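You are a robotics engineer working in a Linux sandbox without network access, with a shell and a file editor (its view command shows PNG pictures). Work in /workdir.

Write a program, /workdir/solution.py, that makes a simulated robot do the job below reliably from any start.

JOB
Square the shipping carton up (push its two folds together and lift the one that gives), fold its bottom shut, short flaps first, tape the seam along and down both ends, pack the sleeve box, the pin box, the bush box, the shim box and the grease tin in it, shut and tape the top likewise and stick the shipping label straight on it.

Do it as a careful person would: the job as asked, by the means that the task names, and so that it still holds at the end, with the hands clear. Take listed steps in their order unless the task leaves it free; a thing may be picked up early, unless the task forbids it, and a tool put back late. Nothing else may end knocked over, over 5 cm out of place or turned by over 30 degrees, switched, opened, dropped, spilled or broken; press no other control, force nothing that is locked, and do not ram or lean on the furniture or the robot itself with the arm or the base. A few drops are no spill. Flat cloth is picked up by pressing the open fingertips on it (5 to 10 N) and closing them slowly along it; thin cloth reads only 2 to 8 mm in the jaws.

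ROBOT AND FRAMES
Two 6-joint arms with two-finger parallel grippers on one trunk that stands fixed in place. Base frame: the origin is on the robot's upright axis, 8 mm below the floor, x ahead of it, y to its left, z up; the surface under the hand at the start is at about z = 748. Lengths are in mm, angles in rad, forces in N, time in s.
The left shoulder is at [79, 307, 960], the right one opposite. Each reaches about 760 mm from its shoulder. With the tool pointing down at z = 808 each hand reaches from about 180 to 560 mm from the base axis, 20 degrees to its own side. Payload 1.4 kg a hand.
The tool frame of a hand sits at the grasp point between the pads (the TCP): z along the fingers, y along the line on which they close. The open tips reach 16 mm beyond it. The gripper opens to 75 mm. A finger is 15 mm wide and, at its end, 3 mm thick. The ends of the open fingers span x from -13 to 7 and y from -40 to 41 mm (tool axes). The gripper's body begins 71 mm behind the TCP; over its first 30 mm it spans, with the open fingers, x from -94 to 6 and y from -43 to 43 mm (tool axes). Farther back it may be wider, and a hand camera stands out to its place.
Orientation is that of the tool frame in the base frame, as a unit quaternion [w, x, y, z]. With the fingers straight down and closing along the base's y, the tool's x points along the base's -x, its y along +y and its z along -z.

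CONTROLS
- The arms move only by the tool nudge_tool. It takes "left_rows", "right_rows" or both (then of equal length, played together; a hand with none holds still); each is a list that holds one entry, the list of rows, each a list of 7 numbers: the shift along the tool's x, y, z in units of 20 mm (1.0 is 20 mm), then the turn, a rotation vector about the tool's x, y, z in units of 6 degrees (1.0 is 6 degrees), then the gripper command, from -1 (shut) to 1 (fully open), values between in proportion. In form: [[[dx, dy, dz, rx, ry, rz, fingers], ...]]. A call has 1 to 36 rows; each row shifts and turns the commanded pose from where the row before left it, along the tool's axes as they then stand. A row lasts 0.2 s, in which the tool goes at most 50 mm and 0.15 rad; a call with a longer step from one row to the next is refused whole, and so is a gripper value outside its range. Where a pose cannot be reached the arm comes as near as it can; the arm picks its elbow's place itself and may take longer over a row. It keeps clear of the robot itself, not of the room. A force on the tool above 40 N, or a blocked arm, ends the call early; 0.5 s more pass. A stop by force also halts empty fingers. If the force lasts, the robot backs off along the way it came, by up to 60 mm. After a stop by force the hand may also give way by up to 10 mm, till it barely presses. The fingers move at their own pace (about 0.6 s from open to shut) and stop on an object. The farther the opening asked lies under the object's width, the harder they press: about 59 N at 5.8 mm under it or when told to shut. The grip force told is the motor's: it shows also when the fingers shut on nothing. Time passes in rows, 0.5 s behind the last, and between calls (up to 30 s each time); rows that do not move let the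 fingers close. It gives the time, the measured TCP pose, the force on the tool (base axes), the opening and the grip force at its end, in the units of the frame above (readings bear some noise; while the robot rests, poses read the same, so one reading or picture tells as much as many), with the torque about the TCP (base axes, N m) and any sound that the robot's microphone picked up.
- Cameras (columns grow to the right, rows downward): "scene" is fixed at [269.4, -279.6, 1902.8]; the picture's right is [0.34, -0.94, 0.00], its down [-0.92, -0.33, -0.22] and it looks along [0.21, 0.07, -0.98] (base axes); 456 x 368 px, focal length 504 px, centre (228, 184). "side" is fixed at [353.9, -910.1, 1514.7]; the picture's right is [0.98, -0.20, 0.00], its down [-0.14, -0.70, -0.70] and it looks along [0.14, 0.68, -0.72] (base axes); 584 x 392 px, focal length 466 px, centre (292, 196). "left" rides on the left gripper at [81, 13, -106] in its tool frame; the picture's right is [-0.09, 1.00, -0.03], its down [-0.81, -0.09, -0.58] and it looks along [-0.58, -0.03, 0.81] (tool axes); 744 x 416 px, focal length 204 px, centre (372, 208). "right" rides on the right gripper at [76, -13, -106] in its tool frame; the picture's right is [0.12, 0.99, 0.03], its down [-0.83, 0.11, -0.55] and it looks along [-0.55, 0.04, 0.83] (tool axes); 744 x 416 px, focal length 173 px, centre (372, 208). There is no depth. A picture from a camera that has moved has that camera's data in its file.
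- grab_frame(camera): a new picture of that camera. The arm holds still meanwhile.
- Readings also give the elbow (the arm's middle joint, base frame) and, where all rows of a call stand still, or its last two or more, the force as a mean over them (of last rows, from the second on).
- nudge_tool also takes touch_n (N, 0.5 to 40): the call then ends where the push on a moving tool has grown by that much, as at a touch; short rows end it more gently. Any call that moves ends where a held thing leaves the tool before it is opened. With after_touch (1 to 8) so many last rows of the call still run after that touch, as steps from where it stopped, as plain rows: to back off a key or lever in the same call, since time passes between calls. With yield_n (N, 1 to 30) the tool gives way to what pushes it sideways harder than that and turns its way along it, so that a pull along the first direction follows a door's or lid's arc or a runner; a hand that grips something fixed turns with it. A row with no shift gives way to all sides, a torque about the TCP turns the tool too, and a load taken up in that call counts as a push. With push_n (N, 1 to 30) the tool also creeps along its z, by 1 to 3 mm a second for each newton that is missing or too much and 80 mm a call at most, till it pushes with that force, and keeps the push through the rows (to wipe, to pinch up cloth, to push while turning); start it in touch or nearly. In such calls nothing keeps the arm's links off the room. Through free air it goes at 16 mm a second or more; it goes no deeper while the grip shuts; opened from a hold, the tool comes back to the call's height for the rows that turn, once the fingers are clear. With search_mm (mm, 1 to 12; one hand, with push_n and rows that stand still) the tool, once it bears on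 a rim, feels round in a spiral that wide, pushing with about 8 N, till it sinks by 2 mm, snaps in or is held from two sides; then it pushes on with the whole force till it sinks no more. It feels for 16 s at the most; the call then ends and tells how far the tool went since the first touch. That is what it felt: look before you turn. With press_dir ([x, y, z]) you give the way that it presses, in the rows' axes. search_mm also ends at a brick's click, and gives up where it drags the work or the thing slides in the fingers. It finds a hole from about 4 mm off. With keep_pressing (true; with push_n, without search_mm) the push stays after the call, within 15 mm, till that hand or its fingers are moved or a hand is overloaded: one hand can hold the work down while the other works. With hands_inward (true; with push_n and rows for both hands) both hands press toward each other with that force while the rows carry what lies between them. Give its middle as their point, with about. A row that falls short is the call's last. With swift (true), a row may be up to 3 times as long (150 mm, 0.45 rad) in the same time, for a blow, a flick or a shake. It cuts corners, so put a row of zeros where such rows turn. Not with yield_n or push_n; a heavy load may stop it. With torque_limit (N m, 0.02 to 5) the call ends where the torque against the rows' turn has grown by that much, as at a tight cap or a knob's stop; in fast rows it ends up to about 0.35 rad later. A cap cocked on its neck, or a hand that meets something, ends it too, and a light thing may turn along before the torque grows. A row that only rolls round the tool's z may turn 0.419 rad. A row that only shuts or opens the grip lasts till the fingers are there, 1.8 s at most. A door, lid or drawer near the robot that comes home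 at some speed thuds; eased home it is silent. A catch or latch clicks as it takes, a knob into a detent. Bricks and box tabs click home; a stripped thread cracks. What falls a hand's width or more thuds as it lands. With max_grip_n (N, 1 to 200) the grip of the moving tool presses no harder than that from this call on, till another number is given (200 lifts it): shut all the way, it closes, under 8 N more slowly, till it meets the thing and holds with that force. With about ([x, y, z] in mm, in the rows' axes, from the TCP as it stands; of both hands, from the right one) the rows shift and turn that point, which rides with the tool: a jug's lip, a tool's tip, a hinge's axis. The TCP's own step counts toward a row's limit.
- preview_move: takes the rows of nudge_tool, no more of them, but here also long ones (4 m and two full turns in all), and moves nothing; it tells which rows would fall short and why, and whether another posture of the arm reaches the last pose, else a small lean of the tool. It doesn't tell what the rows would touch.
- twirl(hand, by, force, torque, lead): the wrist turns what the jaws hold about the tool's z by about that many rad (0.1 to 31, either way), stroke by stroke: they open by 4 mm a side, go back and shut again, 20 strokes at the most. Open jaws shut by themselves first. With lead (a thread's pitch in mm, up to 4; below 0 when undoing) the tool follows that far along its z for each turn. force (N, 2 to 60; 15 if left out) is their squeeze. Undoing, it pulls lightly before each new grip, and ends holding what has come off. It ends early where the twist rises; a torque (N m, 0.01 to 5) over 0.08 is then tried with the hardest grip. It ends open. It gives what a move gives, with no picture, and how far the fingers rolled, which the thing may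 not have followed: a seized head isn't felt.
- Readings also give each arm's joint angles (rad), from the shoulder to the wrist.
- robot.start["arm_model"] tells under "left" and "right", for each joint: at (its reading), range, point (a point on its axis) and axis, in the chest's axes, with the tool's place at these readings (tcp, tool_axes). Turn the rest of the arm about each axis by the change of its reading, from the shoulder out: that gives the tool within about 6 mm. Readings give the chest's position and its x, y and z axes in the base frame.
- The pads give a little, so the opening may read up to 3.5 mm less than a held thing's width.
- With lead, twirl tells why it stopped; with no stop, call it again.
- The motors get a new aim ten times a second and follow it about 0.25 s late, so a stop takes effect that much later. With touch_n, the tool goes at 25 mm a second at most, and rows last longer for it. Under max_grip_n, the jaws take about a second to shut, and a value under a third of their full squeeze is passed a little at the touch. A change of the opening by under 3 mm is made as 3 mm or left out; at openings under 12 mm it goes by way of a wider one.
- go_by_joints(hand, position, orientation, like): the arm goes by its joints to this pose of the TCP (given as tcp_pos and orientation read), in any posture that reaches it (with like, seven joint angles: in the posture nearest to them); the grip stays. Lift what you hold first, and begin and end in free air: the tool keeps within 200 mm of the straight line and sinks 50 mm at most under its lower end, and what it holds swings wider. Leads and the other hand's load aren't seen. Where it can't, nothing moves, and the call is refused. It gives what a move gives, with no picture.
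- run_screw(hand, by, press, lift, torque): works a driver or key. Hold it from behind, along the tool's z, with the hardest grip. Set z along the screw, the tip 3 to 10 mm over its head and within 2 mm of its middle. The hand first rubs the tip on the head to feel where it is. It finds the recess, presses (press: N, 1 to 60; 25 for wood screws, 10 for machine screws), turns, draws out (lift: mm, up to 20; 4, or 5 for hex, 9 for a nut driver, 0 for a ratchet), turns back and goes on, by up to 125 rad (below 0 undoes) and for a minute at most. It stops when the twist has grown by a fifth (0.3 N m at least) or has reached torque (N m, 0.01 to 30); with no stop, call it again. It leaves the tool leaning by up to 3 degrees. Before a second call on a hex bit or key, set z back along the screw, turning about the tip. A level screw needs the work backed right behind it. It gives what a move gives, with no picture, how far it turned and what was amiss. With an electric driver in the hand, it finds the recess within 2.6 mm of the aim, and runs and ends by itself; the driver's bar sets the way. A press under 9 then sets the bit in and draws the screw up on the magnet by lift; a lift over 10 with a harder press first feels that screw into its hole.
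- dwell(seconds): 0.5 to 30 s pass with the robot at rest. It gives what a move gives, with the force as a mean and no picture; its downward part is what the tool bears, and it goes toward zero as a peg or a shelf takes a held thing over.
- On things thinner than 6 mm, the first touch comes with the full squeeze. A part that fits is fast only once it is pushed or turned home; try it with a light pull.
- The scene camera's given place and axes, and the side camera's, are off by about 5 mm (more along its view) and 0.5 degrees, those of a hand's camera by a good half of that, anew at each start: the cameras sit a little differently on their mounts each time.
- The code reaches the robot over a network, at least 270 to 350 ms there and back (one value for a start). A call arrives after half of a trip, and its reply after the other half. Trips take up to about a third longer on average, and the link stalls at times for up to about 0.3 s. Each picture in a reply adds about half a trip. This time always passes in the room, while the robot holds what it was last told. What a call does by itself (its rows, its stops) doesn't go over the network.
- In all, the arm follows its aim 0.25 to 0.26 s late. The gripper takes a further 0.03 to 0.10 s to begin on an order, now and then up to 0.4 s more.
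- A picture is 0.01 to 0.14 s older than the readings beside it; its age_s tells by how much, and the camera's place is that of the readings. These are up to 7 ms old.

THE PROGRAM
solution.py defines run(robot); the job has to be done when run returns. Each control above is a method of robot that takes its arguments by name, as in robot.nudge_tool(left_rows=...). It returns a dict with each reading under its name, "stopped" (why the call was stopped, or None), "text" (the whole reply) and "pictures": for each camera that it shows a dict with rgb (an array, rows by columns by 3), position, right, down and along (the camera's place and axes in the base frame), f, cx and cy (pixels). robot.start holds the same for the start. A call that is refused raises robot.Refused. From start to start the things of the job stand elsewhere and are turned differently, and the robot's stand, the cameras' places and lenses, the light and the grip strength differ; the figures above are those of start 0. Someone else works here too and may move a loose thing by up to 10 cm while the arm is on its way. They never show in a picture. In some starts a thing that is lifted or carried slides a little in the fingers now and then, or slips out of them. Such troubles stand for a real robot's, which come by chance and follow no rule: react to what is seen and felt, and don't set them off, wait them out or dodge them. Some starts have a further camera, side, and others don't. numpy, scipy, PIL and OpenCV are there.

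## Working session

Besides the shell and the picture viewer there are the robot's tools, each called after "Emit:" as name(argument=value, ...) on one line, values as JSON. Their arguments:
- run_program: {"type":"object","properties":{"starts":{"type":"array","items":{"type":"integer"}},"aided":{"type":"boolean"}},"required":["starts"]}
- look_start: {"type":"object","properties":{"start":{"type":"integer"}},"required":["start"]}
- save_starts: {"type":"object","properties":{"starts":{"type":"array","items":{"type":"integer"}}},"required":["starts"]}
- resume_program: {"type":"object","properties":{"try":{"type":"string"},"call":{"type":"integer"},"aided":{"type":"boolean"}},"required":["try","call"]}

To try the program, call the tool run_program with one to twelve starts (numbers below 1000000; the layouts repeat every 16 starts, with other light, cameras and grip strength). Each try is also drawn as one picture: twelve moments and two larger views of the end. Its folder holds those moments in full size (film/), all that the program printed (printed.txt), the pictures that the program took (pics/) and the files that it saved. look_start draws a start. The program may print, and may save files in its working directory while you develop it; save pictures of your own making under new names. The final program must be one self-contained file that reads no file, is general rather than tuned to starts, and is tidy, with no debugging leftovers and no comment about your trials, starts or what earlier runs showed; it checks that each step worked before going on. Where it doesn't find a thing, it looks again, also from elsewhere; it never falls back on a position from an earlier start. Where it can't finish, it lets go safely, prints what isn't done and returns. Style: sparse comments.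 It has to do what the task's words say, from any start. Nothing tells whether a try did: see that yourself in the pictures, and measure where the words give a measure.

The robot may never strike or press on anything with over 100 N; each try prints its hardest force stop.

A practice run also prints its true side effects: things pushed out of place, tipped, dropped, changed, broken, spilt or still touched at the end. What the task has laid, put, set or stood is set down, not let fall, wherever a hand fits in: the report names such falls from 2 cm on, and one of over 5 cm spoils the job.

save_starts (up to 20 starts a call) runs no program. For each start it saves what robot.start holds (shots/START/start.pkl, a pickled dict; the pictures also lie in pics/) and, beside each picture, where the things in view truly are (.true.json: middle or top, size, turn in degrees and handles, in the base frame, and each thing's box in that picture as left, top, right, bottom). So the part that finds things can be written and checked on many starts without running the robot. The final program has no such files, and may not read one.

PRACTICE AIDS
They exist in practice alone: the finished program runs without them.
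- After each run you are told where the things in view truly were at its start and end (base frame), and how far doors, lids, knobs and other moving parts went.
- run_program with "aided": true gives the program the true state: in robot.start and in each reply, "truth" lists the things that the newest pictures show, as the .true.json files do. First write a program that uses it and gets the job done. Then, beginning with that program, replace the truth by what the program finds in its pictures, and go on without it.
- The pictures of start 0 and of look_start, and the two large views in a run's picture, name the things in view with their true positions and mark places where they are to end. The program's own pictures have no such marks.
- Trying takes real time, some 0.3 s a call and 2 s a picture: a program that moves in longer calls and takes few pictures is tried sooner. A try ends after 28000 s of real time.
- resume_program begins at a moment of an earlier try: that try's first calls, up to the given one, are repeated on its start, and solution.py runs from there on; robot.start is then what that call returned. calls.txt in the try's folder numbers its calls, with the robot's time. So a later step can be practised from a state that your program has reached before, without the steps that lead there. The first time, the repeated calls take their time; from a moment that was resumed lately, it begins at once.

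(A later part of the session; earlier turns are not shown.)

```bash
cd /workdir && cat src/job.py | sed -n 1,420p
```

```text
def roller_at(point, pull, lean, hold):
    """The tool's pose for the gun's roller at this point, with the handle leant (degrees) the way of the pull."""
    down = -math.cos(lean * DEG) * EZ - math.sin(lean * DEG) * pull
    R = frame(cross(EZ, pull), down)
    return point + R @ (hold[0] - ROLLER), R @ hold[1], 0


def roller_edge(hold):
    return (ROLLER - hold[0]) @ hold[1], EZ @ hold[1]


def attempts(done, complaint, count=4):
    """Goes round till something is done."""
    for attempt in range(count + 1):
        if done():
            return
        if attempt == count:
            raise Failure(complaint)
        yield attempt


WORK = Gun.hold(20, 180)
FINGER_RIDGES = np.array([(x, y, -40) for x in (0, -35) for y in (-9, 9)])


class Packer(Handler):
    def drag(self, way):
        """Slides the flat carton under the open fingertips."""
        carton, right = self.carton, self.right
        path = [body + t * way for t in (0.3, 0.6, 1) for body in carton.bodies()]

        def pose(t, heading, tilt, across):
            return tip_at(carton.p + t * way + across * carton.ahead + 6.3 * EZ, hand(level(heading), tilt), 75, TIP + 5 * EX)

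        style = self.arrange(lambda *style: [(path, {"right": pose(t, *style)}) for t in (0, 1)],
                             (-40, 0, -40), (70, 20, 40), "slide the carton", path)
        self.travel(right, *shifted(pose(0, *style), 30 * EZ))
        self.go(right, pose(0, *style), at(push=-12 * EZ), at(push=5 * unit(way) - 12 * EZ), speed=40)
        end = pose(1, *style)
        for _ in range(3):
            self.go(right, at(right.aim[0] + (end[0] - right.p) * (1, 1, 0)), speed=40, rest=1)
            note("dragged", right.p - end[0])
        self.go(right, (*end, -12 * EZ), at(push=NO_PUSH), shifted(end, 40 * EZ))
        carton.p = carton.p + way
        self.watch(opening=0)

    def square(self):
        carton, least = self.carton, 90.5
        for _ in attempts(lambda: carton.opening > least * DEG, "the carton does not stay square", 10):
            least -= 1.5 * (carton.opening > 80 * DEG)
            for enough in (0.5, 0.4, 0.3) if carton.opening < 8 * DEG else ():
                way = self.site(carton, Packer.push_over, (-100, -120, 0), (170, 120, 0), enough)
                if not way.any():
                    break
                self.drag(way)
            self.push_over()

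    def push_over(self):
        """Holds the lower layer by the left fold, and lifts the right fold and pushes it over toward that."""
        carton, left, right = self.carton, self.left, self.right
        c, u, v, flat = carton.origin(), carton.R[:, 0], carton.R[:, 1], carton.opening < 8 * DEG
        first, last = max(1, carton.opening / DEG - 3), 80 if flat else 146
        shapes = {angle: carton.opened(angle + 1).bodies() for angle in (first, 134, 90, 60)}

        def pin(along, tilt, lean):
            return tip_at(c + along * u - max(108, 125 - first / 2) * v + CARD * EZ, hand(v, tilt, lean, 90))

        def scoop(angle, across, lean, heading, roll):
            R = turn(heading * DEG * EZ) @ hand(v, 0, lean, roll)
            radial, radius = math.cos(angle * DEG) * u + math.sin(angle * DEG) * EZ, max(130, 146 - angle / 2)
            point = c + 110 * u + across * v + CARD * EZ + radius * radial - 6 * cross(radial, v)
            return tip_at(point, R, 75, TIP - 40.5 * EY)

        def plan(*style):
            yield shapes[first], {"left": (*shifted(pin(*style[:3]), -15 * v * flat), -12 * EZ)}
            for angle, blocks in shapes.items():
                yield blocks, {"left": pin(*style[:3]), "right": shifted(scoop(angle, *style[3:]), 16 * u * (angle == first))}

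        def arc(start, end):
            return [scoop(angle, *style[3:]) for angle in np.linspace(start, end, 2 + int(abs(end - start) / 10))[1:]]

        style = self.arrange(plan, (12 if flat else -20, 30, -25, -36, 34, -30, -20), (30, 36 + first / 3, 10, -20, 50, 20, 20),
                             "square the carton", shapes[134] + 25 * EZ)
        reached = first
        if self.pin_down(pin(*style[:3]), v, flat):
            pose, pinned = scoop(first, *style[3:]), left.p[2]
            self.travel(right, *shifted(pose, 16 * u + 30 * EZ if flat else 40 * u))
            self.go(right, shifted(pose, 16 * u), speed=30)
            self.settle(right, within=1)
            self.go(right, shifted(pose, 14 * u - 5 * EZ), shifted(pose, -9 * u - 5 * EZ), speed=20, rest=1)
            note("scoop1", (right.p - pose[0]) @ carton.R, ang("w"))
            while reached < last and -2.5 < left.p[2] - pinned < 4:
                start, reached = reached, min(last, reached + 7 + reached / 3)
                self.go(right, *arc(start, reached), speed=min(70, 20 + reached))
                note("  ", round(reached), round(left.p[2] - pinned, 1), (right.p - right.aim[0]) @ carton.R, ang("w"))
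            self.robot.dwell(seconds=2 if flat else 10)
            start, reached = reached, max(first, 0.75 * reached - 19)
            self.go(right, *arc(start, reached), speed=70)
            self.go(right, shifted(scoop(reached, *style[3:]), 45 * u), speed=25)
        self.go(left, at(push=NO_PUSH), at(left.aim[0] + 25 * EZ - (30 if reached > 8 else 5) * v))
        left.idle = right.idle = True
        vars(carton).update(vars(carton.opened(reached + 1)))
        self.watch(*map(carton.opened, (2, 25, 55, 85)), opening=0.15)

    def pin_down(self, pose, inward, flat):
        """Presses the left fingertips on the lower flap; of a flat carton only a rim stands out, which is felt for."""
        left = self.left

        def press(pose):
            self.go(left, pose, speed=20, rest=1)
            touch = left.p[2]
            self.go(left, at(push=1.5 * inward - 12 * EZ), rest=2)
            note("  pin", touch - pose[0][2], left.p - pose[0], ang("w"))
            return touch, left.p[2]

        self.travel(left, *shifted(pose, 25 * EZ - 20 * inward))
        if not flat:
            self.go(left, shifted(pose, 8 * EZ - 5 * inward), speed=40)
            self.settle(left)
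            press(shifted(pose, -5 * EZ))
            return True
        touch, table = press(shifted(pose, -12 * EZ - 15 * inward))
        pose = shifted(pose, (touch + CARD + 4.5 - pose[0][2]) * EZ)
        for _ in range(4):
            self.go(left, at(push=NO_PUSH), at(left.aim[0] + 16 * EZ), shifted(pose, -15 * inward), shifted(pose, -8 * inward), speed=40)
            self.settle(left, within=1)
            self.go(left, shifted(pose, 6 * inward), speed=20, rest=1)
            note("pin0", (left.p - pose[0]) @ self.carton.R)
            step = press(shifted(pose, 7 * inward - 9 * EZ))[1] - table
            note("step", round(step, 1))
            if 1.8 < step < 5.5:
                return True
            pose = shifted(pose, np.clip(CARD - step, -1.5, 1) * EZ + 4 * inward)
        return False

    def tip_up(self, x, y, heading):
        """Stands the lying carton on its far end: lifts its upper flap, carries it pinched and eases it over."""
        carton, arm = self.carton, self.right
        u, v, yaw = carton.seam, carton.ahead, carton.turn_to(heading)
        own = carton.bodies() - carton.p
        flap = int(np.argmax(own.mean(1) @ (EZ - v)))
        far, near, half = (own @ v).max(), (own @ v).min(), own[..., 2].max()
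        heel, tip = far * v - half * EZ, (near + 22) * v + (half - CARD / 2) * EZ
        first, last = carton.p + heel, vec(x, y, self.rig.table) - turn(yaw * EZ) @ (half * v)
        stages = {}
        for angle in (0, 8, 16, 25, 32, 37, 42, 47, 52, 55, 65, 74, 82, 90):
            t = np.clip((angle - 32) / 20, 0, 1)
            R = turn(t * yaw * EZ) @ turn(-angle * DEG * u)
            p = first + t * (last - first) - R @ heel + 25 * (25 < angle < 55) * EZ
            stages[angle] = p, R, p + np.delete(own, flap, axis=0) @ R.T

        def pose(angle, style, opening, back=0):
            p, R, _ = stages[angle]
            along, heading = style
            askew = turn((angle - np.clip(angle, 25, 65)) * DEG * u)
            return tip_at(p + R @ (tip + along * u - back * v), R @ askew @ hand(v, 90, heading, -90 * SIGN[arm.side]), opening)

        def plan(*style):
            yield 1.2 - abs(style[0]) / 70
            for angle, opening, back in ((0, 40, 31), (90, 40, 30), (65, 0, 0), (52, 0, 0), (32, 0, 0), (25, 0, 0), (0, 40, 0)):
                yield stages[angle][2], {arm.side: pose(angle, style, opening, back)}

        style = self.arrange(plan, (-50, -40), (50, 40), "stand the carton up",
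                             [body for p, R, _ in list(stages.values())[4:] for body in p + own @ R.T])
        self.travel(arm, *pose(0, style, 40, 31))
        self.go(arm, pose(0, style, 40), speed=50)
        self.settle(arm)
        self.go(arm, *[pose(a, style, 16) for a in (0, 8, 16, 25)], speed=50, rest=1)
        self.grip(arm, 0)
        note(ang("w"), arm.p - arm.aim[0], arm.gap)
        self.go(arm, at(push=1.7 * EZ), *[pose(a, style, 0) for a in (32, 37, 42, 47, 52)], speed=70, spin=0.3, rest=1)
        self.settle(arm, within=4)
        note(ang("w"), arm.p - arm.aim[0], arm.gap)
        self.go(arm, (*pose(55, style, 0), NO_PUSH), pose(65, style, 0), pose(74, style, 0),
                *[pose(a, style, 16) for a in (82, 90)], speed=45, spin=0.3, rest=1)
        note(ang("w"), arm.p - arm.aim[0], arm.gap)
        self.go(arm, at(opening=40), at(), pose(90, style, 40, 35), speed=60)
        arm.idle = True
        before = copy.copy(carton)
        carton.p, carton.R = stages[90][0], stages[90][1] @ carton.R
        self.watch(before, opening=0.1, flaps=0.1)

    def shift(self, x, y, heading, within=21):
        """Slides the standing carton."""
        carton = self.carton
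        for _ in range(3):
            yaw, way = carton.turn_to(heading), vec(x, y, carton.p[2]) - carton.p
            if np.linalg.norm(way) < within and abs(yaw) < within / 3 * DEG:
                break
            self.clasp([(carton.p + t * way, turn(t * yaw * EZ), 0) for t in np.linspace(0, 1, 5)], 6 + carton.upper,
                       (75, 0, 5), (80, 0, 27))

    def lay_over(self):
        """Rolls the standing carton onto its far side."""
        carton = self.carton
        held, stages = carton.p - 20 * carton.ahead, []
        for angle in range(0, 91, 15):
            R = turn(-angle * DEG * carton.seam)
            p = held + 0.6 * angle * carton.ahead
            p[2] = self.rig.table - ((carton.bodies() - held) @ R.T)[..., 2].min() + 8 * (0 < angle < 60)
            stages.append((p, R, 0.9 * (0 < angle < 90)))
        self.clasp(stages, 7, (78, 0, 0), (88, 90, 0))

    def clasp(self, stages, squeeze, low, high):
        """Moves the carton between the left pads and the right fingertips through (held point, turn, lift) stages."""
        carton = self.carton
        u, v, held = carton.seam, carton.ahead, stages[0][0]
        path = [p + (carton.bodies() - held) @ R.T for p, R, _ in stages]
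        yaws = [math.atan2(R @ u @ v, R @ u @ u) for _, R, _ in stages]

        def hands(k, style, off=0, force=squeeze):
            p, R, lift = stages[k]
            pitch, spin, up, tilt, lean, roll, follow = style
            pads = R @ turn(spin * DEG * u) @ hand(u, pitch)
            prop = turn((yaws[-1] / 2 + follow * (yaws[k] - yaws[-1] / 2)) * EZ) @ hand(v, tilt, lean, -roll)
            return {"left": (*tip_at(p + up * EZ - (116 + off) * R @ u, pads, 50), lift * EZ + force * R @ u),
                    "right": (*tip_at(p + up * EZ + (117 + off) * R @ u, prop), lift * EZ - force * R @ u)}

        def plan(*style):
            for k in range(len(stages) - 1, -1, -2):
                yield path[k], hands(k, style)
            for k in (0, -1):
                yield path[k], hands(k, style, 25, 0)

        style = self.arrange(plan, (*low, 0, 25, 0, 0), (*high, 70, 70, 110, 1), "move the carton", np.vstack(path))
        for side, arm in self.arms.items():
            self.travel(arm, *hands(0, style, 25)[side][:3])
        self.move(**hands(0, style, 8, 0), speed=50)
        self.settle(*self.arms.values())
        self.both([hands(0, style, 0, force) for force in range(squeeze + 1)], speed=20)
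        for k in range(1, len(stages)):
            self.both([hands(k, style)], speed=50, spin=0.3, rest=1)
        note(ang("w"), self.left.p - self.left.aim[0], self.right.p - self.right.aim[0])
        self.both([hands(-1, style, 0, force) for force in range(squeeze, -1, -1)] + [hands(-1, style, 25, 0)], speed=40)
        self.left.idle = self.right.idle = True
        before, (p, R, _) = copy.copy(carton), stages[-1]
        carton.p, carton.R = p + R @ (carton.p - held), R @ carton.R
        self.watch(before)

    def bend(self, poses, first, last, force):
        """Follows the flaps from their first angles (one for each hand), pushing as hard as they turn out to need."""
        arms = [self.arms[side] for side in first]
        floor = vec(*first.values())
        angles, forces, asked = floor, np.full(len(arms), force), floor.min()
        for _ in range(13):
            steps = np.linspace(asked, min(last, angles.min() + 12 + asked / 6), 5)[1:]
            asked = steps[-1]
            self.move(**{side: [poses(side, max(a, first[side]), 0, f * min(1, max(a, first[side]) / 12)) for a in steps]
                         for side, f in zip(first, forces)}, speed=40, rest=1)
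            lag = vec(*[(arm.aim[0] - arm.p) @ unit(arm.push) for arm in arms])
            angles, forces = np.maximum(asked, floor) - lag, np.clip(forces + 0.09 * lag, 0.4 * force, 2 * force)
            note(" ", round(asked), angles, forces, ang("lbf", "rbf", "fbf", "kbf") if not self.carton.upper else ang("ltf", "rtf", "ftf", "ktf"))
            if asked == last and angles.min() > last - 3:
                break
        return np.minimum(angles, last)

    def crease(self, toward, goal, force, slope, low, high, aid=None):
        """Folds two opposite flaps at once, so that the pushes on the carton cancel. The right hand's faces this way."""
        carton, before, ahead = self.carton, copy.deepcopy(self.carton), self.carton.ahead
        hinges = {side: carton.hinge(s * toward) for side, s in SIGN.items()}
        numbers = [hinge[0] for hinge in hinges.values()]
        whole = carton.bodies()
        rest = np.delete(whole, [3 * k + 1 + carton.upper for k in numbers + [1, 3]], axis=0)

        def plough(style, side):
            """The tool's axes, and its leading finger edge as inward + i upward and along the seam."""
            s = SIGN[side]
            tilt, lean, roll = np.reshape(style[1:], (2, 3))[int(s > 0)]
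            R = hand(ahead, tilt, s * lean, -s * roll)
            edge = min(FINGER_RIDGES @ R.T, key=lambda edge: math.atan2(edge[2], -s * edge @ toward))
            return R, edge @ (1j * EZ - s * toward), edge @ carton.seam

        def pose(style, side, angle, off=0, force=0):
            s, (R, edge, along), tilt = SIGN[side], plough(style, side), max(0, slope - angle) * DEG
            point = on_flap(hinges[side], angle, FLAP - 19 * math.cos(tilt), 19 * math.sin(tilt))
            point += (s * style[0] * min(1, 0.4 + angle / 80) - 19 * along / abs(edge) * (slope > 30)) * carton.seam
            point -= 55 * carton.seam * bool(aid and s < 0)
            inward = -hinges[side][2] * math.cos(max(slope, angle) * DEG) - EZ * math.sin(max(slope, angle) * DEG)
            return *tip_at(point - (off + 3) * inward, R), force * inward

        def plan(*style):
            yield 1 - style[0] / 80
            for side in SIGN if slope > 30 else ():
                yield 1.1 - abs(90 - np.angle(plough(style, side)[1], deg=True) - slope) / 15
            for blocks, angle, off in ((rest, goal, 0), (whole, 0, 20), (rest, 0.6 * goal - 15, 20), (rest, 30, 0), (rest, 55, 0)):
                yield blocks, {side: pose(style, side, angle, off) for side in SIGN}
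            for up in (0, 70) if aid else ():
                yield (), {"left": pose(style, "left", aid), "right": self.bar(up)}

        def touch(*sides):
            for side in sides:
                self.travel(self.arms[side], *poses(side, 0, 20)[:3])
            self.move(**{side: poses(side, 0, 8) for side in sides}, speed=40)
            self.settle(*[self.arms[side] for side in sides])
            self.move(**{side: poses(side, 0) for side in sides}, speed=20)

        poses = functools.partial(pose, self.arrange(plan, low, high, "fold the flaps"))
        if aid:
            away = self.hold_down(numbers[0], aid, [poses("left", 0, 20), poses("left", aid)])
            touch("left")
            self.bend(poses, {"left": 0}, aid, force)
            carton.flaps[carton.upper, numbers[0]] = aid * DEG
            self.go(self.right, at(push=NO_PUSH), away, speed=70)
            note("away", ang("ltf", "rtf", "ftf", "ktf"))
            touch("right")
        else:
            touch("left", "right")
        reached = self.bend(poses, {"left": aid or 0, "right": 0}, goal, force)
        self.robot.dwell(seconds=4)
        back = np.linspace(goal, 0.6 * goal - 15, 6)
        self.move(**{side: [poses(side, a, 0, force * max(0, 1 - k / 3)) for k, a in enumerate(back)]
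                     + [poses(side, back[-1], 25)] for side in SIGN}, speed=50)
        self.left.idle = self.right.idle = True
        doubts = np.zeros((2, 4))
        carton.flaps[carton.upper, numbers], doubts[carton.upper] = 0.59 * reached * DEG, 0.15
        self.watch(before, flaps=doubts)
        stayed = np.linalg.norm(carton.p - before.p) < 30 and carton.seam @ before.seam > math.cos(0.25)
        return stayed and carton.flaps[carton.upper, numbers].min() > (0.59 * goal - 14) * DEG

    def hold_down(self, number, angle, helpers):
        """Lays the right fingers along both short flaps, clear of a long flap at this angle; gives the way out."""
        carton, right = self.carton, self.right
        ajar = self.obstacles()
        carton.flaps[carton.upper, 1::2] = 88 * DEG
        flaps = carton.flaps.copy()
        flaps[carton.upper] = np.roll([angle, 150, -7, 150], number) * DEG
        blocks = carton.bodies(flaps=flaps)

        def plan(*style):
            for up in (-10, 30, 70):
                yield blocks, {"right": self.bar(up, *style)}
            for helper in helpers:
                yield (), {"right": self.bar(0, *style), "left": helper}

        style = self.arrange(plan, (-60, -24, -30, -22), (-52, 20, 6, 8), "hold the short flaps down", least=-0.2)
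        self.travel(right, *self.bar(70, *style), blocks=ajar)
        self.settle(right, within=2.5)
        self.go(right, (*self.bar(0, *style), -5 * EZ), speed=40, rest=1)
        note("bar", right.p - right.aim[0], ang("ltf", "rtf", "ftf", "ktf"))
        return self.bar(70, *style)

    def bar(self, up, along=-52, across=-3, tilt=-15, heading=-6):
        carton = self.carton
        R = turn(-tilt * DEG * carton.seam) @ turn(heading * DEG * EZ) @ hand(carton.seam, -40)
        return tip_at(carton.p + along * carton.seam + across * carton.ahead + (44 + up) * EZ, R)

    def fold_short_flaps(self):
        goal = 102 if self.carton.upper else 150
        return self.crease(self.carton.seam, goal, 3.8, 14, (0, *(-10, 15, 60) * 2), (0, *(40, 32, 120) * 2))

    def fold_long_flaps(self):
        aid = 38 if self.carton.upper and self.carton.flaps[1, ::2].max() < 20 * DEG else None
        return self.crease(-self.carton.ahead, 90, 5.2, 58, (0, 10, 48, 50, -35, 10, -30), (40, 55, 65, 130, 10, 65, 50), aid)

    def shut(self):
        for fold in (self.fold_short_flaps, self.fold_long_flaps):
            for _ in attempts(fold, "the flaps do not stay folded", 2):
                self.shift(*self.spot, 35)

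    def pack(self):
        shim, tin, sleeve, pin, bush = self.items
        floor = 2 * CARD
        for item, side in ((sleeve, -1), (pin, 1)):
            self.stow(item, side * (item.size[0] / 2 + 4), floor)
        for item, side in ((tin, 0), (bush, -1), (shim, 1)):
            self.stow(item, side * (item.size[0] / 2 + tin.size[0] / 2 + 6), floor + pin.size[2])

    @persistent
    def stow(self, item, along, height):
        """Sets the item on the carton's middle line."""
        carton, right = self.carton, self.right
        blocks = carton.bodies()
        goal = item.moved(vec(*carton.p[:2], self.rig.table + height) + along * carton.seam, frame(EZ, carton.seam))

        def way_in(opening, hold, sway, swing):
            return [goal.moved(goal.p + sway * min(1, up / 50) * carton.seam,
                               turn(swing * DEG * max(0, up - 40) / 140 * carton.seam) @ goal.R).held(hold, opening, up)
                    for up in (195 - height, 110, 70, 40, 0)]

        def entry(tilt, flip, offset, sway, swing):
            yield 1 - abs(offset) / 2
            yield (LENGTH / 2 - abs(along + sway) - item.size[0] / 2 - 3) / 8
            for pose in way_in(item.width + 8, item.hold(tilt, 180 * (flip > 0), 0, offset), sway, swing):
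                yield blocks, {"right": pose}

        tilt, flip, offset, *style = self.arrange(entry, (-20 if item.round else 8, -1, -1, -12, 0), (30, 1, 1, 12, 16),
                                                  f"pack the {item.name}", least=-0.4)
        hold = functools.partial(item.hold, tilt, offset=offset)
        self.fetch(item, hold, (-180, 180))
        right.hold = hold(180 * (flip > 0))
        self.travel(right, *way_in(0, right.hold, *style)[0])
        self.check_hold(right)
        try:
            self.settle(right, within=2.5)
            self.go(right, *way_in(0, right.hold, *style)[:4], speed=70)
            self.put(right, goal, item.width + 8)
        except Missed:
            note("SLIPPED in the carton")
            right.unload()
        self.standing.remove(item)
        self.go(right, *[pose for pose in way_in(right.opening, right.hold, *style)[2::-1] if pose[0][2] > right.aim[0][2] - 5], speed=100)
        right.idle = True
        shown = evidence([self.view("right")], goal.top(), item.colour, BROWN).mean()
        note("  packed", round(shown, 2))
        if shown < -0.4:
            raise Missed(f"the {item.name} is not in the carton")

    def tape(self):
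        """Rolls the gun up the right end, along the seam and down the left end, while the left hand holds the carton."""
        carton, left, right = self.carton, self.left, self.right
        pull, far, top = -carton.seam, carton.ahead, carton.p + 50 * EZ
        flaps = carton.flaps.copy()
        flaps[carton.upper] = 90 * DEG
        blocks = carton.bodies(flaps=flaps)
        around = [*blocks, *self.obstacles(carton)]
        right.edge = roller_edge(right.hold)
        error, low = np.zeros(3), -43 if carton.upper else -51

        def roller(along, up, lean, push=NO_PUSH):
            return *roller_at(top + error + along * pull + up * EZ, pull, lean, right.hold), push
```

```bash
cd /workdir && cat src/job.py | sed -n 420,640p; cat src/main.py
```

```text
            return *roller_at(top + error + along * pull + up * EZ, pull, lean, right.hold), push

        def straddle(up, along, heading, tilt, opening=50):
            return tip_at(top + along * pull + up * EZ, hand(turn(heading * DEG * EZ) @ -pull, tilt), opening, TIP + 5 * EX)

        def steady(up, along, across, heading, tilt, roll):
            R = hand(turn(heading * DEG * EZ) @ -pull, tilt, 0, roll)
            return tip_at(top + along * pull + across * far + up * EZ, R, 0, TIP + 5 * EX)

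        def plan(*style):
            for spot in ((128, low - 6, 55, -5 * pull), (128, 0, 55, -5 * pull), (88, 14, 52, -6 * EZ), (190, low, 25)):
                yield blocks, {"right": roller(*spot), "left": (*steady(3, *style[3:]), -22 * EZ)}
            for spot in ((-150, low, -3), (-45, 14, 10, -6 * EZ), (-128, 0, -3, 5 * pull)):
                yield blocks, {"right": roller(*spot), "left": (*straddle(3, *style[:3]), -16 * EZ)}
            yield blocks, {"left": straddle(62, *style[:3], 70)}
            yield blocks, {"right": roller(20, 14, 28), "left": shifted(steady(25, *style[3:]), 25 * far)}

        def tell(tag):
            r = right.tip - top
            note(" ", tag, vec(r @ pull, r[2], r @ far), ang(), [l for l in self.last["text"].split("\n") if "heard" in l])

        def roll(along, up, lean, push):
            self.go(right, roller(along, up, lean, push), speed=30, spin=0.2, rest=1)
            tell((along, up))
            miss = top + along * pull + up * EZ - right.tip
            if abs(miss @ unit(push)) > 16:
                raise Missed("the roller has left the carton")
            error[:] += 0.6 * (miss - (miss @ unit(push)) * unit(push))

        style = self.arrange(plan, (15, -20, 35, -40, 30, -70, 35, -40), (65, 20, 62, 50, 50, 0, 68, 40), "tape the seam")
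        self.travel(left, *straddle(62, *style[:3], 70))
        self.settle(left)
        self.go(left, straddle(36, *style[:3], 70), (*straddle(0, *style[:3]), -16 * EZ), speed=25, rest=1)
        self.travel(right, *roller(-150, low, -3)[:3], around)
        self.check_hold(right)
        self.heard, right.edge = [], roller_edge(right.hold)
        for attempt in attempts(lambda: self.heard, "the tape does not stick", 3):
            self.go(right, at(push=NO_PUSH), at(right.aim[0] - 8 * attempt * pull), roller(-134, low, -3), speed=30)
            self.settle(right)
            self.go(right, roller(-126, low, -3), at(push=(5 + attempt) * pull), speed=20, rest=2)
            tell("on")
            roll(-126, -10 + 3 * attempt, -3, (5 + attempt) * pull)
        self.go(right, roller(-126, 0, -3, 4 * pull), roller(-122, 20, 0, 2 * pull), roller(-80, 20, 5), speed=25, rest=1)
        self.settle(right, within=3)
        tell("over")
        self.go(right, roller(-80, 12, 5), at(push=-6 * EZ), speed=20, rest=1)
        tell("top")
        error += (right.tip - top - error - 10 * EZ) * EZ
        roll(-80, 12, 5, -6 * EZ)
        roll(-45, 12, 10, -6 * EZ)
        self.go(left, at(push=NO_PUSH), shifted(straddle(30, *style[:3]), 20 * pull))
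        self.travel(left, *shifted(steady(25, *style[3:]), 25 * far), around)
        for along, lean in ((0, 22), (50, 38), (88, 52)):
            roll(along, 12, lean, -6 * EZ)
        self.go(left, steady(15, *style[3:]), steady(0, *style[3:]), at(push=-22 * EZ), speed=40)
        for along, force in ((105, 5), (112, 4), (119, 3), (126, 2)):
            self.go(right, roller(along, 12, 55, -force * EZ), speed=20, spin=0.2, rest=1)
            tell(along)
        error *= 0
        self.go(right, roller(134, -12, 55), speed=25, rest=1)
        self.settle(right, within=3)
        tell("off")
        self.go(right, roller(126, -12, 55), speed=25)
        roll(126, -12, 55, -5 * pull)
        roll(126, -32, 55, -5 * pull)
        roll(126, low - 6, 55, -5 * pull)
        self.go(right, roller(135, low - 6, 45), roller(170, low, 20), roller(240, low, 10), speed=60, spin=0.3, rest=1)
        tell("cut")
        self.go(left, at(push=NO_PUSH), steady(40, *style[3:]))
        right.edge, left.idle = FINGER_EDGE, True
        if self.heard[-12:] != 11 * ["rip"] + ["snap"]:
            raise Missed("the tape has not run out whole")
        carton.flaps = flaps

    @persistent
    def take_gun(self, gun):
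        self.fetch(gun, lambda heading: WORK, (180, 180), self.reserved)
        self.right.idle = True

    @persistent
    def stick(self, label):
        """Lays the label along the front flap, free end first, and presses it on."""
        left, right, carton = self.left, self.right, self.carton
        blocks = carton.bodies()
        goal, u = carton.p + 50 * EZ - 34 * carton.R[:, 2], carton.seam

        def grasp(along, tilt, heading, roll):
            return hand(turn(heading * DEG * EZ) @ along, tilt, 0, math.copysign(90, roll))

        def pinch(back, up, opening, *style):
            return tip_at(label.p - (42 + back) * label.R[:, 1] + (75 + up) * EZ, grasp(label.R[:, 1], *style), opening)

        def lay(angle, opening, back, _, *style):
            point = goal + (57 - back - 101 * math.cos(angle * DEG)) * u + 101 * math.sin(angle * DEG) * EZ
            return tip_at(point, grasp(u, 62, *style), opening)

        def dab(along, up, heading, tilt, roll):
            return tip_at(goal + along * u + up * EZ, hand(level(heading), tilt, 0, roll))

        def plan(*style):
            yield 1 - abs(style[1]) / 60
            for back, up in ((35, 0), (0, 0), (20, 100)):
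                yield blocks, {"left": pinch(back, up, 30, *style[:3])}
            yield blocks, {"left": lay(50, 0, 0, *style[:3])}
            for along in (45, 0):
                yield blocks, {"right": dab(along, 2, *style[3:]), "left": lay(4, 0, 0, *style[:3])}

        def press(along):
            self.go(right, at(push=NO_PUSH), at(right.aim[0] + 12 * EZ), dab(along, 12, *style[3:]), dab(along, 0, *style[3:]),
                    at(push=-8 * EZ), speed=40, rest=3)

        style = self.arrange(plan, (60, -25, -1, 0, 0, -90), (90, 25, 1.1, 120, 35, 90), "stick the label on")
        self.travel(left, *pinch(30, 70, 30, *style[:3]))
        self.confirm(left, label)
        self.go(left, pinch(35, 0, 30, *style[:3]), rest=1)
        self.settle(left)
        self.go(left, pinch(0, 0, 30, *style[:3]), speed=40, rest=1)
        self.settle(left)
        self.grip(left, 0)
        self.go(left, *[pinch(back, up, 0, *style[:3]) for back, up in ((0, 15), (5, 35), (15, 70), (20, 110))], speed=40, rest=1)
        bare = evidence([self.view("left")], label.top(), DARK, PALE | TABLE).mean()
        note("  bare", round(bare, 2), left.gap)
        if bare < 0:
            raise Missed("the label has not come off the feeder")
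        left.carried = placed(np.c_[np.linspace((0, 20, -12), (0, 85, -45), 3), np.full(3, 38)], TIP, left.aim[1].T @ label.R)
        self.travel(left, *shifted(lay(50, 0, 0, *style[:3]), 45 * EZ))
        left.unload()
        self.settle(left)
        snap("left", tag="label")
        self.go(left, *[lay(a, 0, 0, *style[:3]) for a in (50, 40, 30, 20, 10, 4)], speed=35, rest=1)
        self.settle(left)
        self.travel(right, *dab(45, 25, *style[3:]))
        self.settle(right)
        for along in (45, 22, 0):
            press(along)
        self.go(left, lay(7, 10, 0, *style[:3]), rest=3)
        self.go(left, lay(7, 10, 40, *style[:3]), speed=30, rest=1)
        self.withdraw(left)
        for along in (-22, -45):
            press(along)
        self.go(right, at(push=NO_PUSH), dab(-45, 60, *style[3:]))
        right.idle = True
        stuck = label.moved(goal, frame(EZ, carton.ahead))
        stuck.looks = [label.looks[0] + 25 * EZ]
        seen = stuck.track(self.look_at(goal, 260))
        note("label", round(seen, 2), (stuck.p - goal) @ stuck.R, round(stuck.R[:, 0] @ u / DEG, 1))
        if seen < 0.3 or abs(stuck.R[:, 0] @ u) > 8 * DEG:
            raise Failure("the label does not lie straight on the carton")

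    def stick_label(self):
        self.locate(self.label)
        self.stick(self.label)

    def lay_out(self):
        """Decides where the carton is to be folded and taped, and clears that part of the table."""
        self.home = copy.copy(self.gun)
        far = max(0, 77 - self.bench.inland(vec(400, -170, 0)))
        self.spot = vec(420 + far, far - 185, 6 - far / 8)
        self.tape_spot = vec(452 + far / 2, min(-215, self.label.p[1] - 205), 40)
        ghost = Carton(self.carton.p, self.carton.R, 90)
        ghost.flaps[0] = 90 * DEG
        self.spot += self.site(ghost.placed(*self.spot, self.rig.table, 270), Packer.turn_for_tape, (-25, -55, -6), (25, 10, 6), 0.25)
        self.reserved = [block(vec(0, -440, self.rig.table), 800 * EX, 560 * EY, 100 * EZ)]
        self.clear(cubes(ghost.placed(*self.spot, self.rig.table, 270).solid() + (0, 0, 0, 55)), self.gun)

    def stand_up(self, turned=0):
        spot = self.spot + (0, 0, turned)
        for _ in attempts(lambda: not self.carton.lying, "the carton does not stand up"):
            self.tip_up(*spot)
        self.shift(*spot, 35)

    def turn_for_tape(self):
        self.shift(*self.tape_spot)

    @persistent
    def seal(self, gun, put_away):
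        carton = self.carton
        if self.right.load:
            self.set_aside(gun)
            self.watch()
        with contextlib.suppress(NoRoom):
            self.turn_for_tape()
        self.take_gun(gun)
        ajar = copy.deepcopy(carton)
        self.tape()
        put_away(gun)
        self.watch(ajar, flaps=0.1)
        if carton.flaps[carton.upper, ::2].min() < 75 * DEG:
            raise Missed("the tape does not hold")

    def seal_bottom(self):
        self.seal(self.gun, self.set_aside)

    def seal_top(self):
        self.seal(self.gun, self.return_gun)

    def turn_over(self):
        spot = vec(max(440, self.spot[0]), -200, 8)
        spot += self.site(self.carton.placed(*spot, self.rig.table), Packer.lay_over, (-25, -110, -10), (40, 50, 12))
        for _ in attempts(lambda: self.carton.lying, "the carton does not turn over"):
            self.shift(*spot)
            self.lay_over()
        self.stand_up(12)

    def return_gun(self, gun):
        home = self.home
        try:
            for _ in attempts(lambda: not self.right.load and np.abs(gun.solid() - home.solid()).max() < 40, "it slips"):
                self.put_back(gun, home)
                self.locate(gun)
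        except Failure as trouble:
            print(f"The tape gun is not back in its place: {trouble}.")
            if self.right.load:
                self.set_aside(gun)
def run(robot):
    packer = Packer(robot)
    steps = [("finding the things", packer.survey), ("clearing a place", packer.lay_out),
             ("squaring the carton", packer.square), ("standing it up", packer.stand_up),
             ("folding the bottom", packer.shut), ("taping the bottom", packer.seal_bottom),
             ("turning it over", packer.turn_over), ("packing", packer.pack), ("folding the top", packer.shut),
             ("taping the top", packer.seal_top), ("labelling", packer.stick_label)]
    for k, (_, step) in enumerate(steps):
        try:
            step()
        except (Failure, robot.Refused) as trouble:
            print(f"Stopped because {trouble}. Not done: {', '.join(name for name, _ in steps[k:])}.")
            break
    packer.let_go()
```

```bash
cd /workdir && cat src/handle.py src/sight.py
```

```text
def persistent(step):
    """Repeats a step with a thing that was moved or has slipped."""
    def repeat(self, thing, *arguments, **options):
        for left in range(4, -1, -1):
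            try:
                return step(self, thing, *arguments, **options)
            except Missed as trouble:
                note("MISSED", trouble)
                self.recover(thing)
                if not left:
                    raise Failure(trouble)
    return repeat


def cubes(balls):
    return list(balls[:, None, :3] + (2 * CORNERS - 1) * balls[:, None, 3:])


class Handler(Observer):
    reserved, rehearsing = (), False

    def fixtures(self):
        return [*self.bench.bodies(), *self.leaflet.bodies(), *self.label.bodies()]

    def arrange(self, plan, low, high, what, path=(), least=0.0):
        """Chooses the style of a plan, and moves things aside that cramp it or lie in the carton's path."""
        if self.rehearsing:
            raise Rehearsal(plan, low, high)
        self.clear(path)
        found = self.search(plan, low, high, self.obstacles(self.carton), (0.7, 0.5, 0.35))
        if found[0] < 0.5:
            free = self.search(plan, low, high, self.fixtures())
            if free[0] >= least and (free[0] > found[0] + 0.15 or found[0] < least):
                self.clear([*path, *cubes(np.vstack([self.swept(plan(*free[1:]), side) for side in SIGN]))])
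                found = free
        return self.adopt(plan, found, what, least)

    def site(self, carton, step, low, high, enough=0.55):
        """The least shift and turn (degrees) of an imagined carton that gives a step room."""
        ghost, fixtures, solid = copy.copy(self), self.fixtures(), carton.solid()
        ghost.carton, ghost.rehearsing = carton, True
        try:
            step(ghost)
        except Rehearsal as rehearsal:
            plan, *ranges = rehearsal.args

        def elsewhere(x, y, yaw, *style):
            R = turn(yaw * DEG * EZ)
            p = carton.p + (x, y, 0) - R @ carton.p
            yield 0.8 - math.hypot(x, y, 4 * yaw) / 500
            if x or y:
                yield (Room(fixtures[1:]).distance(placed(solid, p, R)) - 5) / 15
                yield (self.bench.inland(p + R @ carton.p) - 84) / 15
            for step in plan(*style):
                if isinstance(step, tuple):
                    step = p + step[0] @ R.T, {side: (p + R @ pose[0], R @ pose[1], *pose[2:]) for side, pose in step[1].items()}
                yield step

        if self.search(plan, *ranges, fixtures, (enough, enough))[0] >= enough:
            return np.zeros(3)
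        found = self.search(elsewhere, (*low, *ranges[0]), (*high, *ranges[1]), fixtures, (0.5, 0.4, 0.3, 0.2))
        note("site", vec(*found[1:4]), round(found[0], 2))
        return vec(*found[1:4])

    def clear(self, blocks, spared=None, **options):
        self.look_for_strays()
        for thing in self.loose():
            if len(blocks) and thing is not spared and Room(blocks).distance(thing.solid()) < 12:
                self.set_aside(thing, blocks, **options)

    def set_aside(self, thing, blocks=(), **options):
        zone = Room(blocks, self.reserved)
        self.carry(thing, lambda place: [(zone.distance(place.solid()) - 12) / 25], **options)

    def approach(self, arm, place, hold):
        for up in (50, 0):
            yield place.bodies()[1:], {arm.side: place.held(hold, place.wide, up)}

    def confirm(self, arm, thing):
        expected = thing.p
        seen = thing.track([self.view(arm.side)])
        note("  hover", round(seen, 2), thing.p - expected)
        if seen < 0.2 or np.linalg.norm(thing.p - expected) > 15:
            raise Missed(f"the {thing.name} has moved")

    def take(self, arm, thing, hold):
        self.travel(arm, *thing.held(hold, thing.wide, 50))
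        self.confirm(arm, thing)
        self.go(arm, thing.held(hold, thing.wide, 24), speed=60, rest=1)
        self.settle(arm, within=2)
        if self.go(arm, thing.held(hold, thing.wide), speed=50, rest=1) or arm.p[2] > arm.aim[0][2] + 8:
            raise Missed(f"the fingers do not get round the {thing.name}")
        note("  down", arm.p - arm.aim[0])
        self.settle(arm, within=2)
        self.grip(arm, 0, rest=6, max_grip_n=thing.grip)
        if abs(arm.gap - thing.width) > 7:
            raise Missed(f"the {thing.name} is not between the fingers")
        p, R = arm.aim
        arm.load, arm.hold, arm.burden = thing, hold, (thing.weight, (thing.bodies().mean((0, 1)) - p) @ R)
        arm.carried = placed(thing.balls, -hold[0] @ hold[1], hold[1].T)
        self.go(arm, at(p + 25 * EZ), speed=50, rest=1)
        note("  took", round(arm.gap - thing.width, 1), arm.p - arm.aim[0], inhand(arm))

    def check_hold(self, arm):
        arm.hold = arm.load.seat(self.view(arm.side), arm.p, arm.R, arm.hold)

    def put(self, arm, goal, opening):
        self.go(arm, goal.held(arm.hold, 0, 10), speed=60, rest=1)
        if arm.p[2] < arm.aim[0][2] + 14:
            self.settle(arm, within=2)
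            self.go(arm, goal.held(arm.hold, 0, -2), speed=20)
        arm.load.p, arm.load.R = goal.p, goal.R
        arm.unload()
        self.go(arm, at(), rest=1)
        note("  put", arm.p - arm.aim[0])
        self.release(arm, opening)
        self.go(arm, at(arm.aim[0] + 42 * EZ), speed=60)
        arm.idle = True

    def recover(self, thing):
        for arm in self.arms.values():
            if arm.load is thing and arm.gap < thing.width - 9:
                arm.unload()
                thing.p = vec(*arm.p[:2], self.rig.table)
            elif not arm.idle and not arm.load and arm.p[2] < self.rig.table + 55:
                self.release(arm, thing.wide)
                self.go(arm, at(arm.aim[0] + 45 * EZ), speed=60)
        for arm in self.arms.values():
            self.go(arm, at(push=NO_PUSH))
            arm.idle, arm.edge = True, FINGER_EDGE
        if thing not in (self.left.load, self.right.load):
            self.locate(thing)

    @persistent
    def carry(self, thing, wish, more=((), ()), near=None, leeway=(300, 480, 180), insist=True):
        """Moves a thing to a free place on the table at which the wish, a plan with more style, is comfortable."""
        self.look_for_strays()
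        others, near = Room(self.obstacles(thing, self.bench)), near or thing

        def spot(x, y, yaw):
            return thing.moved(vec(near.p[0] + x, near.p[1] + y, self.rig.table), turn(yaw * DEG * EZ) @ near.R)

        def pick(*grip):
            yield 0.92 - 0.65 * math.sqrt(abs(grip[2]) / thing.holds[1][2])
            if not arm.load:
                yield from self.approach(arm, thing, thing.hold(*grip))

        def plan(tilt, heading, lean, x, y, yaw, *style):
            goal = spot(x, y, yaw)
            yield 1.05 - math.hypot(x, y) / 1000
            yield (self.bench.inland(goal.bodies()).min() - 3) / 20
            yield (others.distance(goal.solid()) - 8) / 15
            yield from wish(goal, *style)
            yield from self.approach(arm, goal, arm.hold if arm.load else thing.hold(tilt, heading, lean))
            yield from pick(tilt, heading, lean)

        arms, reached = sorted(self.arms.values(), key=lambda arm: SIGN[arm.side] * (thing.p[1] + 120)), False
        for arm in [arm for arm in arms if arm.load is thing] or [arm for arm in arms if not arm.load]:
            low, high = (*thing.holds[0], *-vec(*leeway), *more[0]), (*thing.holds[1], *leeway, *more[1])
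            carried, arm.carried = arm.carried, np.zeros((0, 4))
            found = self.search(pick, *thing.holds, self.obstacles(thing), (0.2, 0.2))
            if found[0] >= 0.2:
                reached, found = True, self.search(plan, low, high, self.obstacles(thing))
            arm.carried = carried
            if reached and found[0] < 0.2: note("cannot", thing.name + arm.side, round(found[0], 2))
            if found[0] >= 0.2:
                break
        else:
            if insist and not arm.load:
                self.clear(self.reserved if reached else cubes(thing.solid() + (0, 0, 0, 25)), thing, insist=False)
                return self.carry(thing, wish, more, near, leeway, False)
            raise NoRoom(f"there is no room to move the {thing.name}")
        style = self.adopt(plan, found, f"move the {thing.name}")
        goal = spot(*style[3:6])
        if not arm.load:
            self.take(arm, thing, thing.hold(*style[:3]))
        self.travel(arm, *goal.held(arm.hold, 0, 40))
        self.check_hold(arm)
        self.put(arm, goal, thing.wide)

    def fetch(self, thing, hold, headings, blocks=()):
        """Takes a thing with the right hand; where it lies awkwardly it is first moved, to beyond the blocks."""
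        zone = Room(blocks, self.carton.bodies())

        def pick(place, heading):
            yield from self.approach(self.right, place, hold(heading))

        def wish(place, heading):
            yield (zone.distance(place.solid()) - 12) / 25
            yield from pick(place, heading)

        plan, more = functools.partial(pick, thing), (headings[:1], headings[1:])
        for attempt in range(3):
            found = self.search(plan, *more, self.obstacles(thing))
            if found[0] > 0.15 or attempt == 2:
                break
            self.carry(thing, wish, more)
        heading, = self.adopt(plan, found, f"take the {thing.name}")
        self.take(self.right, thing, hold(heading))

    def put_back(self, thing, home):
        def wish(place, *grip):
            for end in (place, home):
                yield from self.approach(self.right, end, thing.hold(*grip))

        restore = functools.partial(self.carry, thing, lambda place: [], near=home, leeway=(12, 12, 7), insist=False)
        try:
            restore()
        except NoRoom:
            self.carry(thing, wish, thing.holds)
            restore()

    def let_go(self):
        """Sets down what is held and takes the hands away."""
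        for arm in self.arms.values():
            self.go(arm, at(push=NO_PUSH))
            arm.idle, arm.edge = True, FINGER_EDGE
        for arm in self.arms.values():
            with contextlib.suppress(Failure):
                if arm.load:
                    self.set_aside(arm.load)
            with contextlib.suppress(Failure):
                if self.standing:
                    self.withdraw(arm)
MIDDLE = vec(520, -170, 0)


class Observer(Planner):
    def __init__(self, robot):
        super().__init__(robot)
        self.bench, self.leaflet, self.label, self.gun, self.items = Bench(), Leaflet(), Label(), Gun(), goods()
        self.standing, self.carton = [], None

    def obstacles(self, *without):
        without += self.left.load, self.right.load
        return [body for thing in self.standing if thing not in without for body in thing.bodies()]

    def loose(self):
        return [thing for thing in (self.gun, *self.items)
                if thing in self.standing and thing not in (self.left.load, self.right.load)]

    def view(self, camera):
        """A new picture. Things in whose place it shows bare table have gone astray."""
        view = View(self.rig, camera, self.robot.grab_frame(camera=camera)["pictures"][camera])
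        for thing in self.loose():
            thing.astray |= evidence([view], thing.top(), thing.colour, TABLE).mean() < -0.55
        return view

    def look_for_strays(self):
        for thing in self.loose():
            if thing.astray:
                note("ASTRAY", thing.name)
                self.locate(thing)

    def outlooks(self, arm, target, distance, blocks, slant=0.5, count=60):
        """Free postures from which the arm's camera looks down at the target, past the fingers."""
        seat, axes = self.rig.mount[arm.side]
        clearance, chance, found = self.judge(arm, blocks), np.random.default_rng(0), []
        for _ in range(150 * count):
            sight = unit(vec(*chance.normal(0, slant, 2), -1))
            R = frame(sight, chance.normal(size=3)) @ turn(vec(-0.33, 0, 0) + chance.normal(0, 0.06, 3)) @ axes.T
            q = self.rig.posture(arm.side, target - distance * chance.uniform(0.85, 1.2) * sight - R @ seat, R, exact=False)
            if margin(q) > 0.12 and clearance(q) > 30:
                found.append(q)
                if len(found) == count:
                    break
        return found

    def view_from(self, arm, q, blocks=None):
        self.travel(arm, *self.rig.tool(arm.side, q), blocks=blocks)
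        arm.idle = True
        return self.view(arm.side)

    def look_at(self, target, distance):
        views = {}
        for arm in (self.right, self.left, self.right):
            choices = not arm.load and arm not in views and self.outlooks(arm, target, distance, self.obstacles(), count=15)
            if choices:
                views[arm] = self.view_from(arm, choices[cdist([arm.wanted], choices).argmin()])
        return list(views.values()) or self.sweep()

    def sweep(self):
        """Pictures of the whole table from high up."""
        if self.standing:
            self.withdraw(self.left, self.right)
        views = []
        for turned, tilt in ((-1, 20), (0, 8), (1, 20)):
            headings = {"left": 33 * turned - 16, "right": 40 * turned - 3}
            self.swing(**{side: (vec(60, -300 * SIGN[side], 1000 + 2 * tilt) + 290 * level(heading),
                                 hand(level(0.6 * heading), tilt), 0) for side, heading in headings.items()})
            views += [self.view(side) for side in SIGN]
        self.left.idle = self.right.idle = True
        return views

    def calibrate(self):
        """Looks at the flat carton from many postures, and learns from its outline where the hands truly are."""
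        rig, views = self.rig, self.sweep()
        for side in SIGN:
            rig.learn_tints([view for view in views if view.name == side])
        grid = level_grid(MIDDLE + rig.table * EZ, 600, 10)
        _, *flat = match(evidence(views, grid, *CARTON_RIM), grid, flat_carton((0, 0, 0)), np.arange(-175, 0, 5) * DEG)
        prior, reaches = (rig.state, rig.weight), (30, 30, 25, 20, 12, 8, 5, 3, 2.5, 2.5)
        flat, seen = fit(views, flat_carton, flat, (30, 30, 0.1), CARTON_RIM, reaches, True)
        if seen < 0.4:
            raise Failure("the flat carton is not to be seen")
        self.find(self.bench, views, reach=1100)
        self.find(self.leaflet, views)
        blocks = [*(self.bench.bodies() + 90 * EZ), *(self.leaflet.bodies() - 30 * EX)]
        for arm in (self.right, self.left):
            choices = np.array(self.outlooks(arm, flat_carton(flat).mean((0, 1)) + rig.table * EZ, 330, blocks, 0.6, 150))
            picked = [choices[0]]
            while len(picked) < 10:
                picked.append(choices[cdist(choices, picked, w=(9, 2, 1, 1, 1, 0.4)).min(1).argmax()])
            while picked:
                views.append(self.view_from(arm, picked.pop(cdist([arm.wanted], picked).argmin()), blocks))
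            self.withdraw(arm)
        rig.state, rig.weight = prior
        flat, seen = fit(views, flat_carton, flat, (30, 30, 0.1), CARTON_RIM, reaches, True)
        note("flat", flat / (1, 1, DEG), round(seen, 2), round(rig.table, 1))
        R = turn(flat[2] * EZ)
        self.carton = Carton(vec(*flat[:2], rig.table) + R @ vec(75, 0, 6.3), R)
        return views

    def survey(self):
        prior = self.rig.state, self.rig.weight
        for _ in range(3):
            self.rig.state, self.rig.weight = prior
            views = self.calibrate()
            latest = copy.copy(self.carton)
            stayed = latest.track(views[-2:])
            note("stayed", round(stayed, 2), latest.p - self.carton.p)
            if stayed > 0.5 and np.linalg.norm(latest.p - self.carton.p) < 5:
                break
        self.standing.append(self.carton)
        self.find(self.bench, views, reach=1100)
        for thing in (self.leaflet, self.label, self.gun, *self.items):
            if not self.find(thing, views):
                self.locate(thing)

    def find(self, thing, views, centre=MIDDLE, reach=700):
        def allowed(grid):
            if thing is self.bench:
                return True
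            balls = np.c_[grid.reshape(-1, 3)[:, :2], np.full((grid.size // 3, 2), (self.rig.table + 13, 12))]
            return (Room(self.obstacles(thing)).distances(balls).reshape(grid.shape[:2]) > 0) & (self.bench.inland(grid) > 0)

        guesses = []
        for yaws in np.array_split(thing.yaws, thing.guesses):
            guess = copy.copy(thing)
            guess.scale = 1.0
            guesses.append((guess.seek(views, centre, reach, allowed, yaws), guess.track(views, 0.04 * (thing in self.items)), guess))
        if len(guesses) > 4: note("  guesses", np.round([g[:2] for g in guesses], 2).tolist())
        score, seen, best = max(guesses, key=lambda guess: sum(guess[:2]))
        vars(thing).update(vars(best), astray=False)
        note(" ", thing.name, vec(*thing.p[:2], turn_of(thing.R)[2] / DEG), f"{score:.2f} {seen:.2f} {thing.scale:.3f}")
        found = score > 0.15 and seen > 0.2 or thing is self.bench
        if found and thing not in self.standing:
            self.standing.append(thing)
        return found

    def locate(self, thing):
        """Looks for a thing round its last place, and then over the whole table."""
        last = thing.p
        for distance, reach in ((260, 140), (380, 300)):
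            if self.find(thing, self.look_at(last, distance), last, reach):
                return
        if not self.find(thing, self.sweep()):
            raise Failure(f"the {thing.name} is not to be found")

    def watch(self, *others, **doubts):
        """Finds the carton in the state that it should have, or in one of the others."""
        for distance in (330, 420):
            views = self.look_at(self.carton.p, distance)
            guesses = [copy.copy(carton) for carton in (self.carton, self.carton, *others)]
            for guess in guesses[1:]:
                guess.seek(views)
            seen = [guess.track(views, **doubts) + 0.03 * (guess is guesses[0]) for guess in guesses]
            best = guesses[np.argmax(seen)]
            note("watch", best.p, (best.p - self.carton.p)[:2], round(turn_of(best.R @ self.carton.R.T)[2] / DEG, 1), round(best.opening / DEG, 1), (best.flaps[best.upper] / DEG).round(), np.round(seen, 2).tolist(), ang("w"))
            if max(seen) > 0.45:
                return vars(self.carton).update(vars(best))
        raise Failure("the carton is not to be made out")
```

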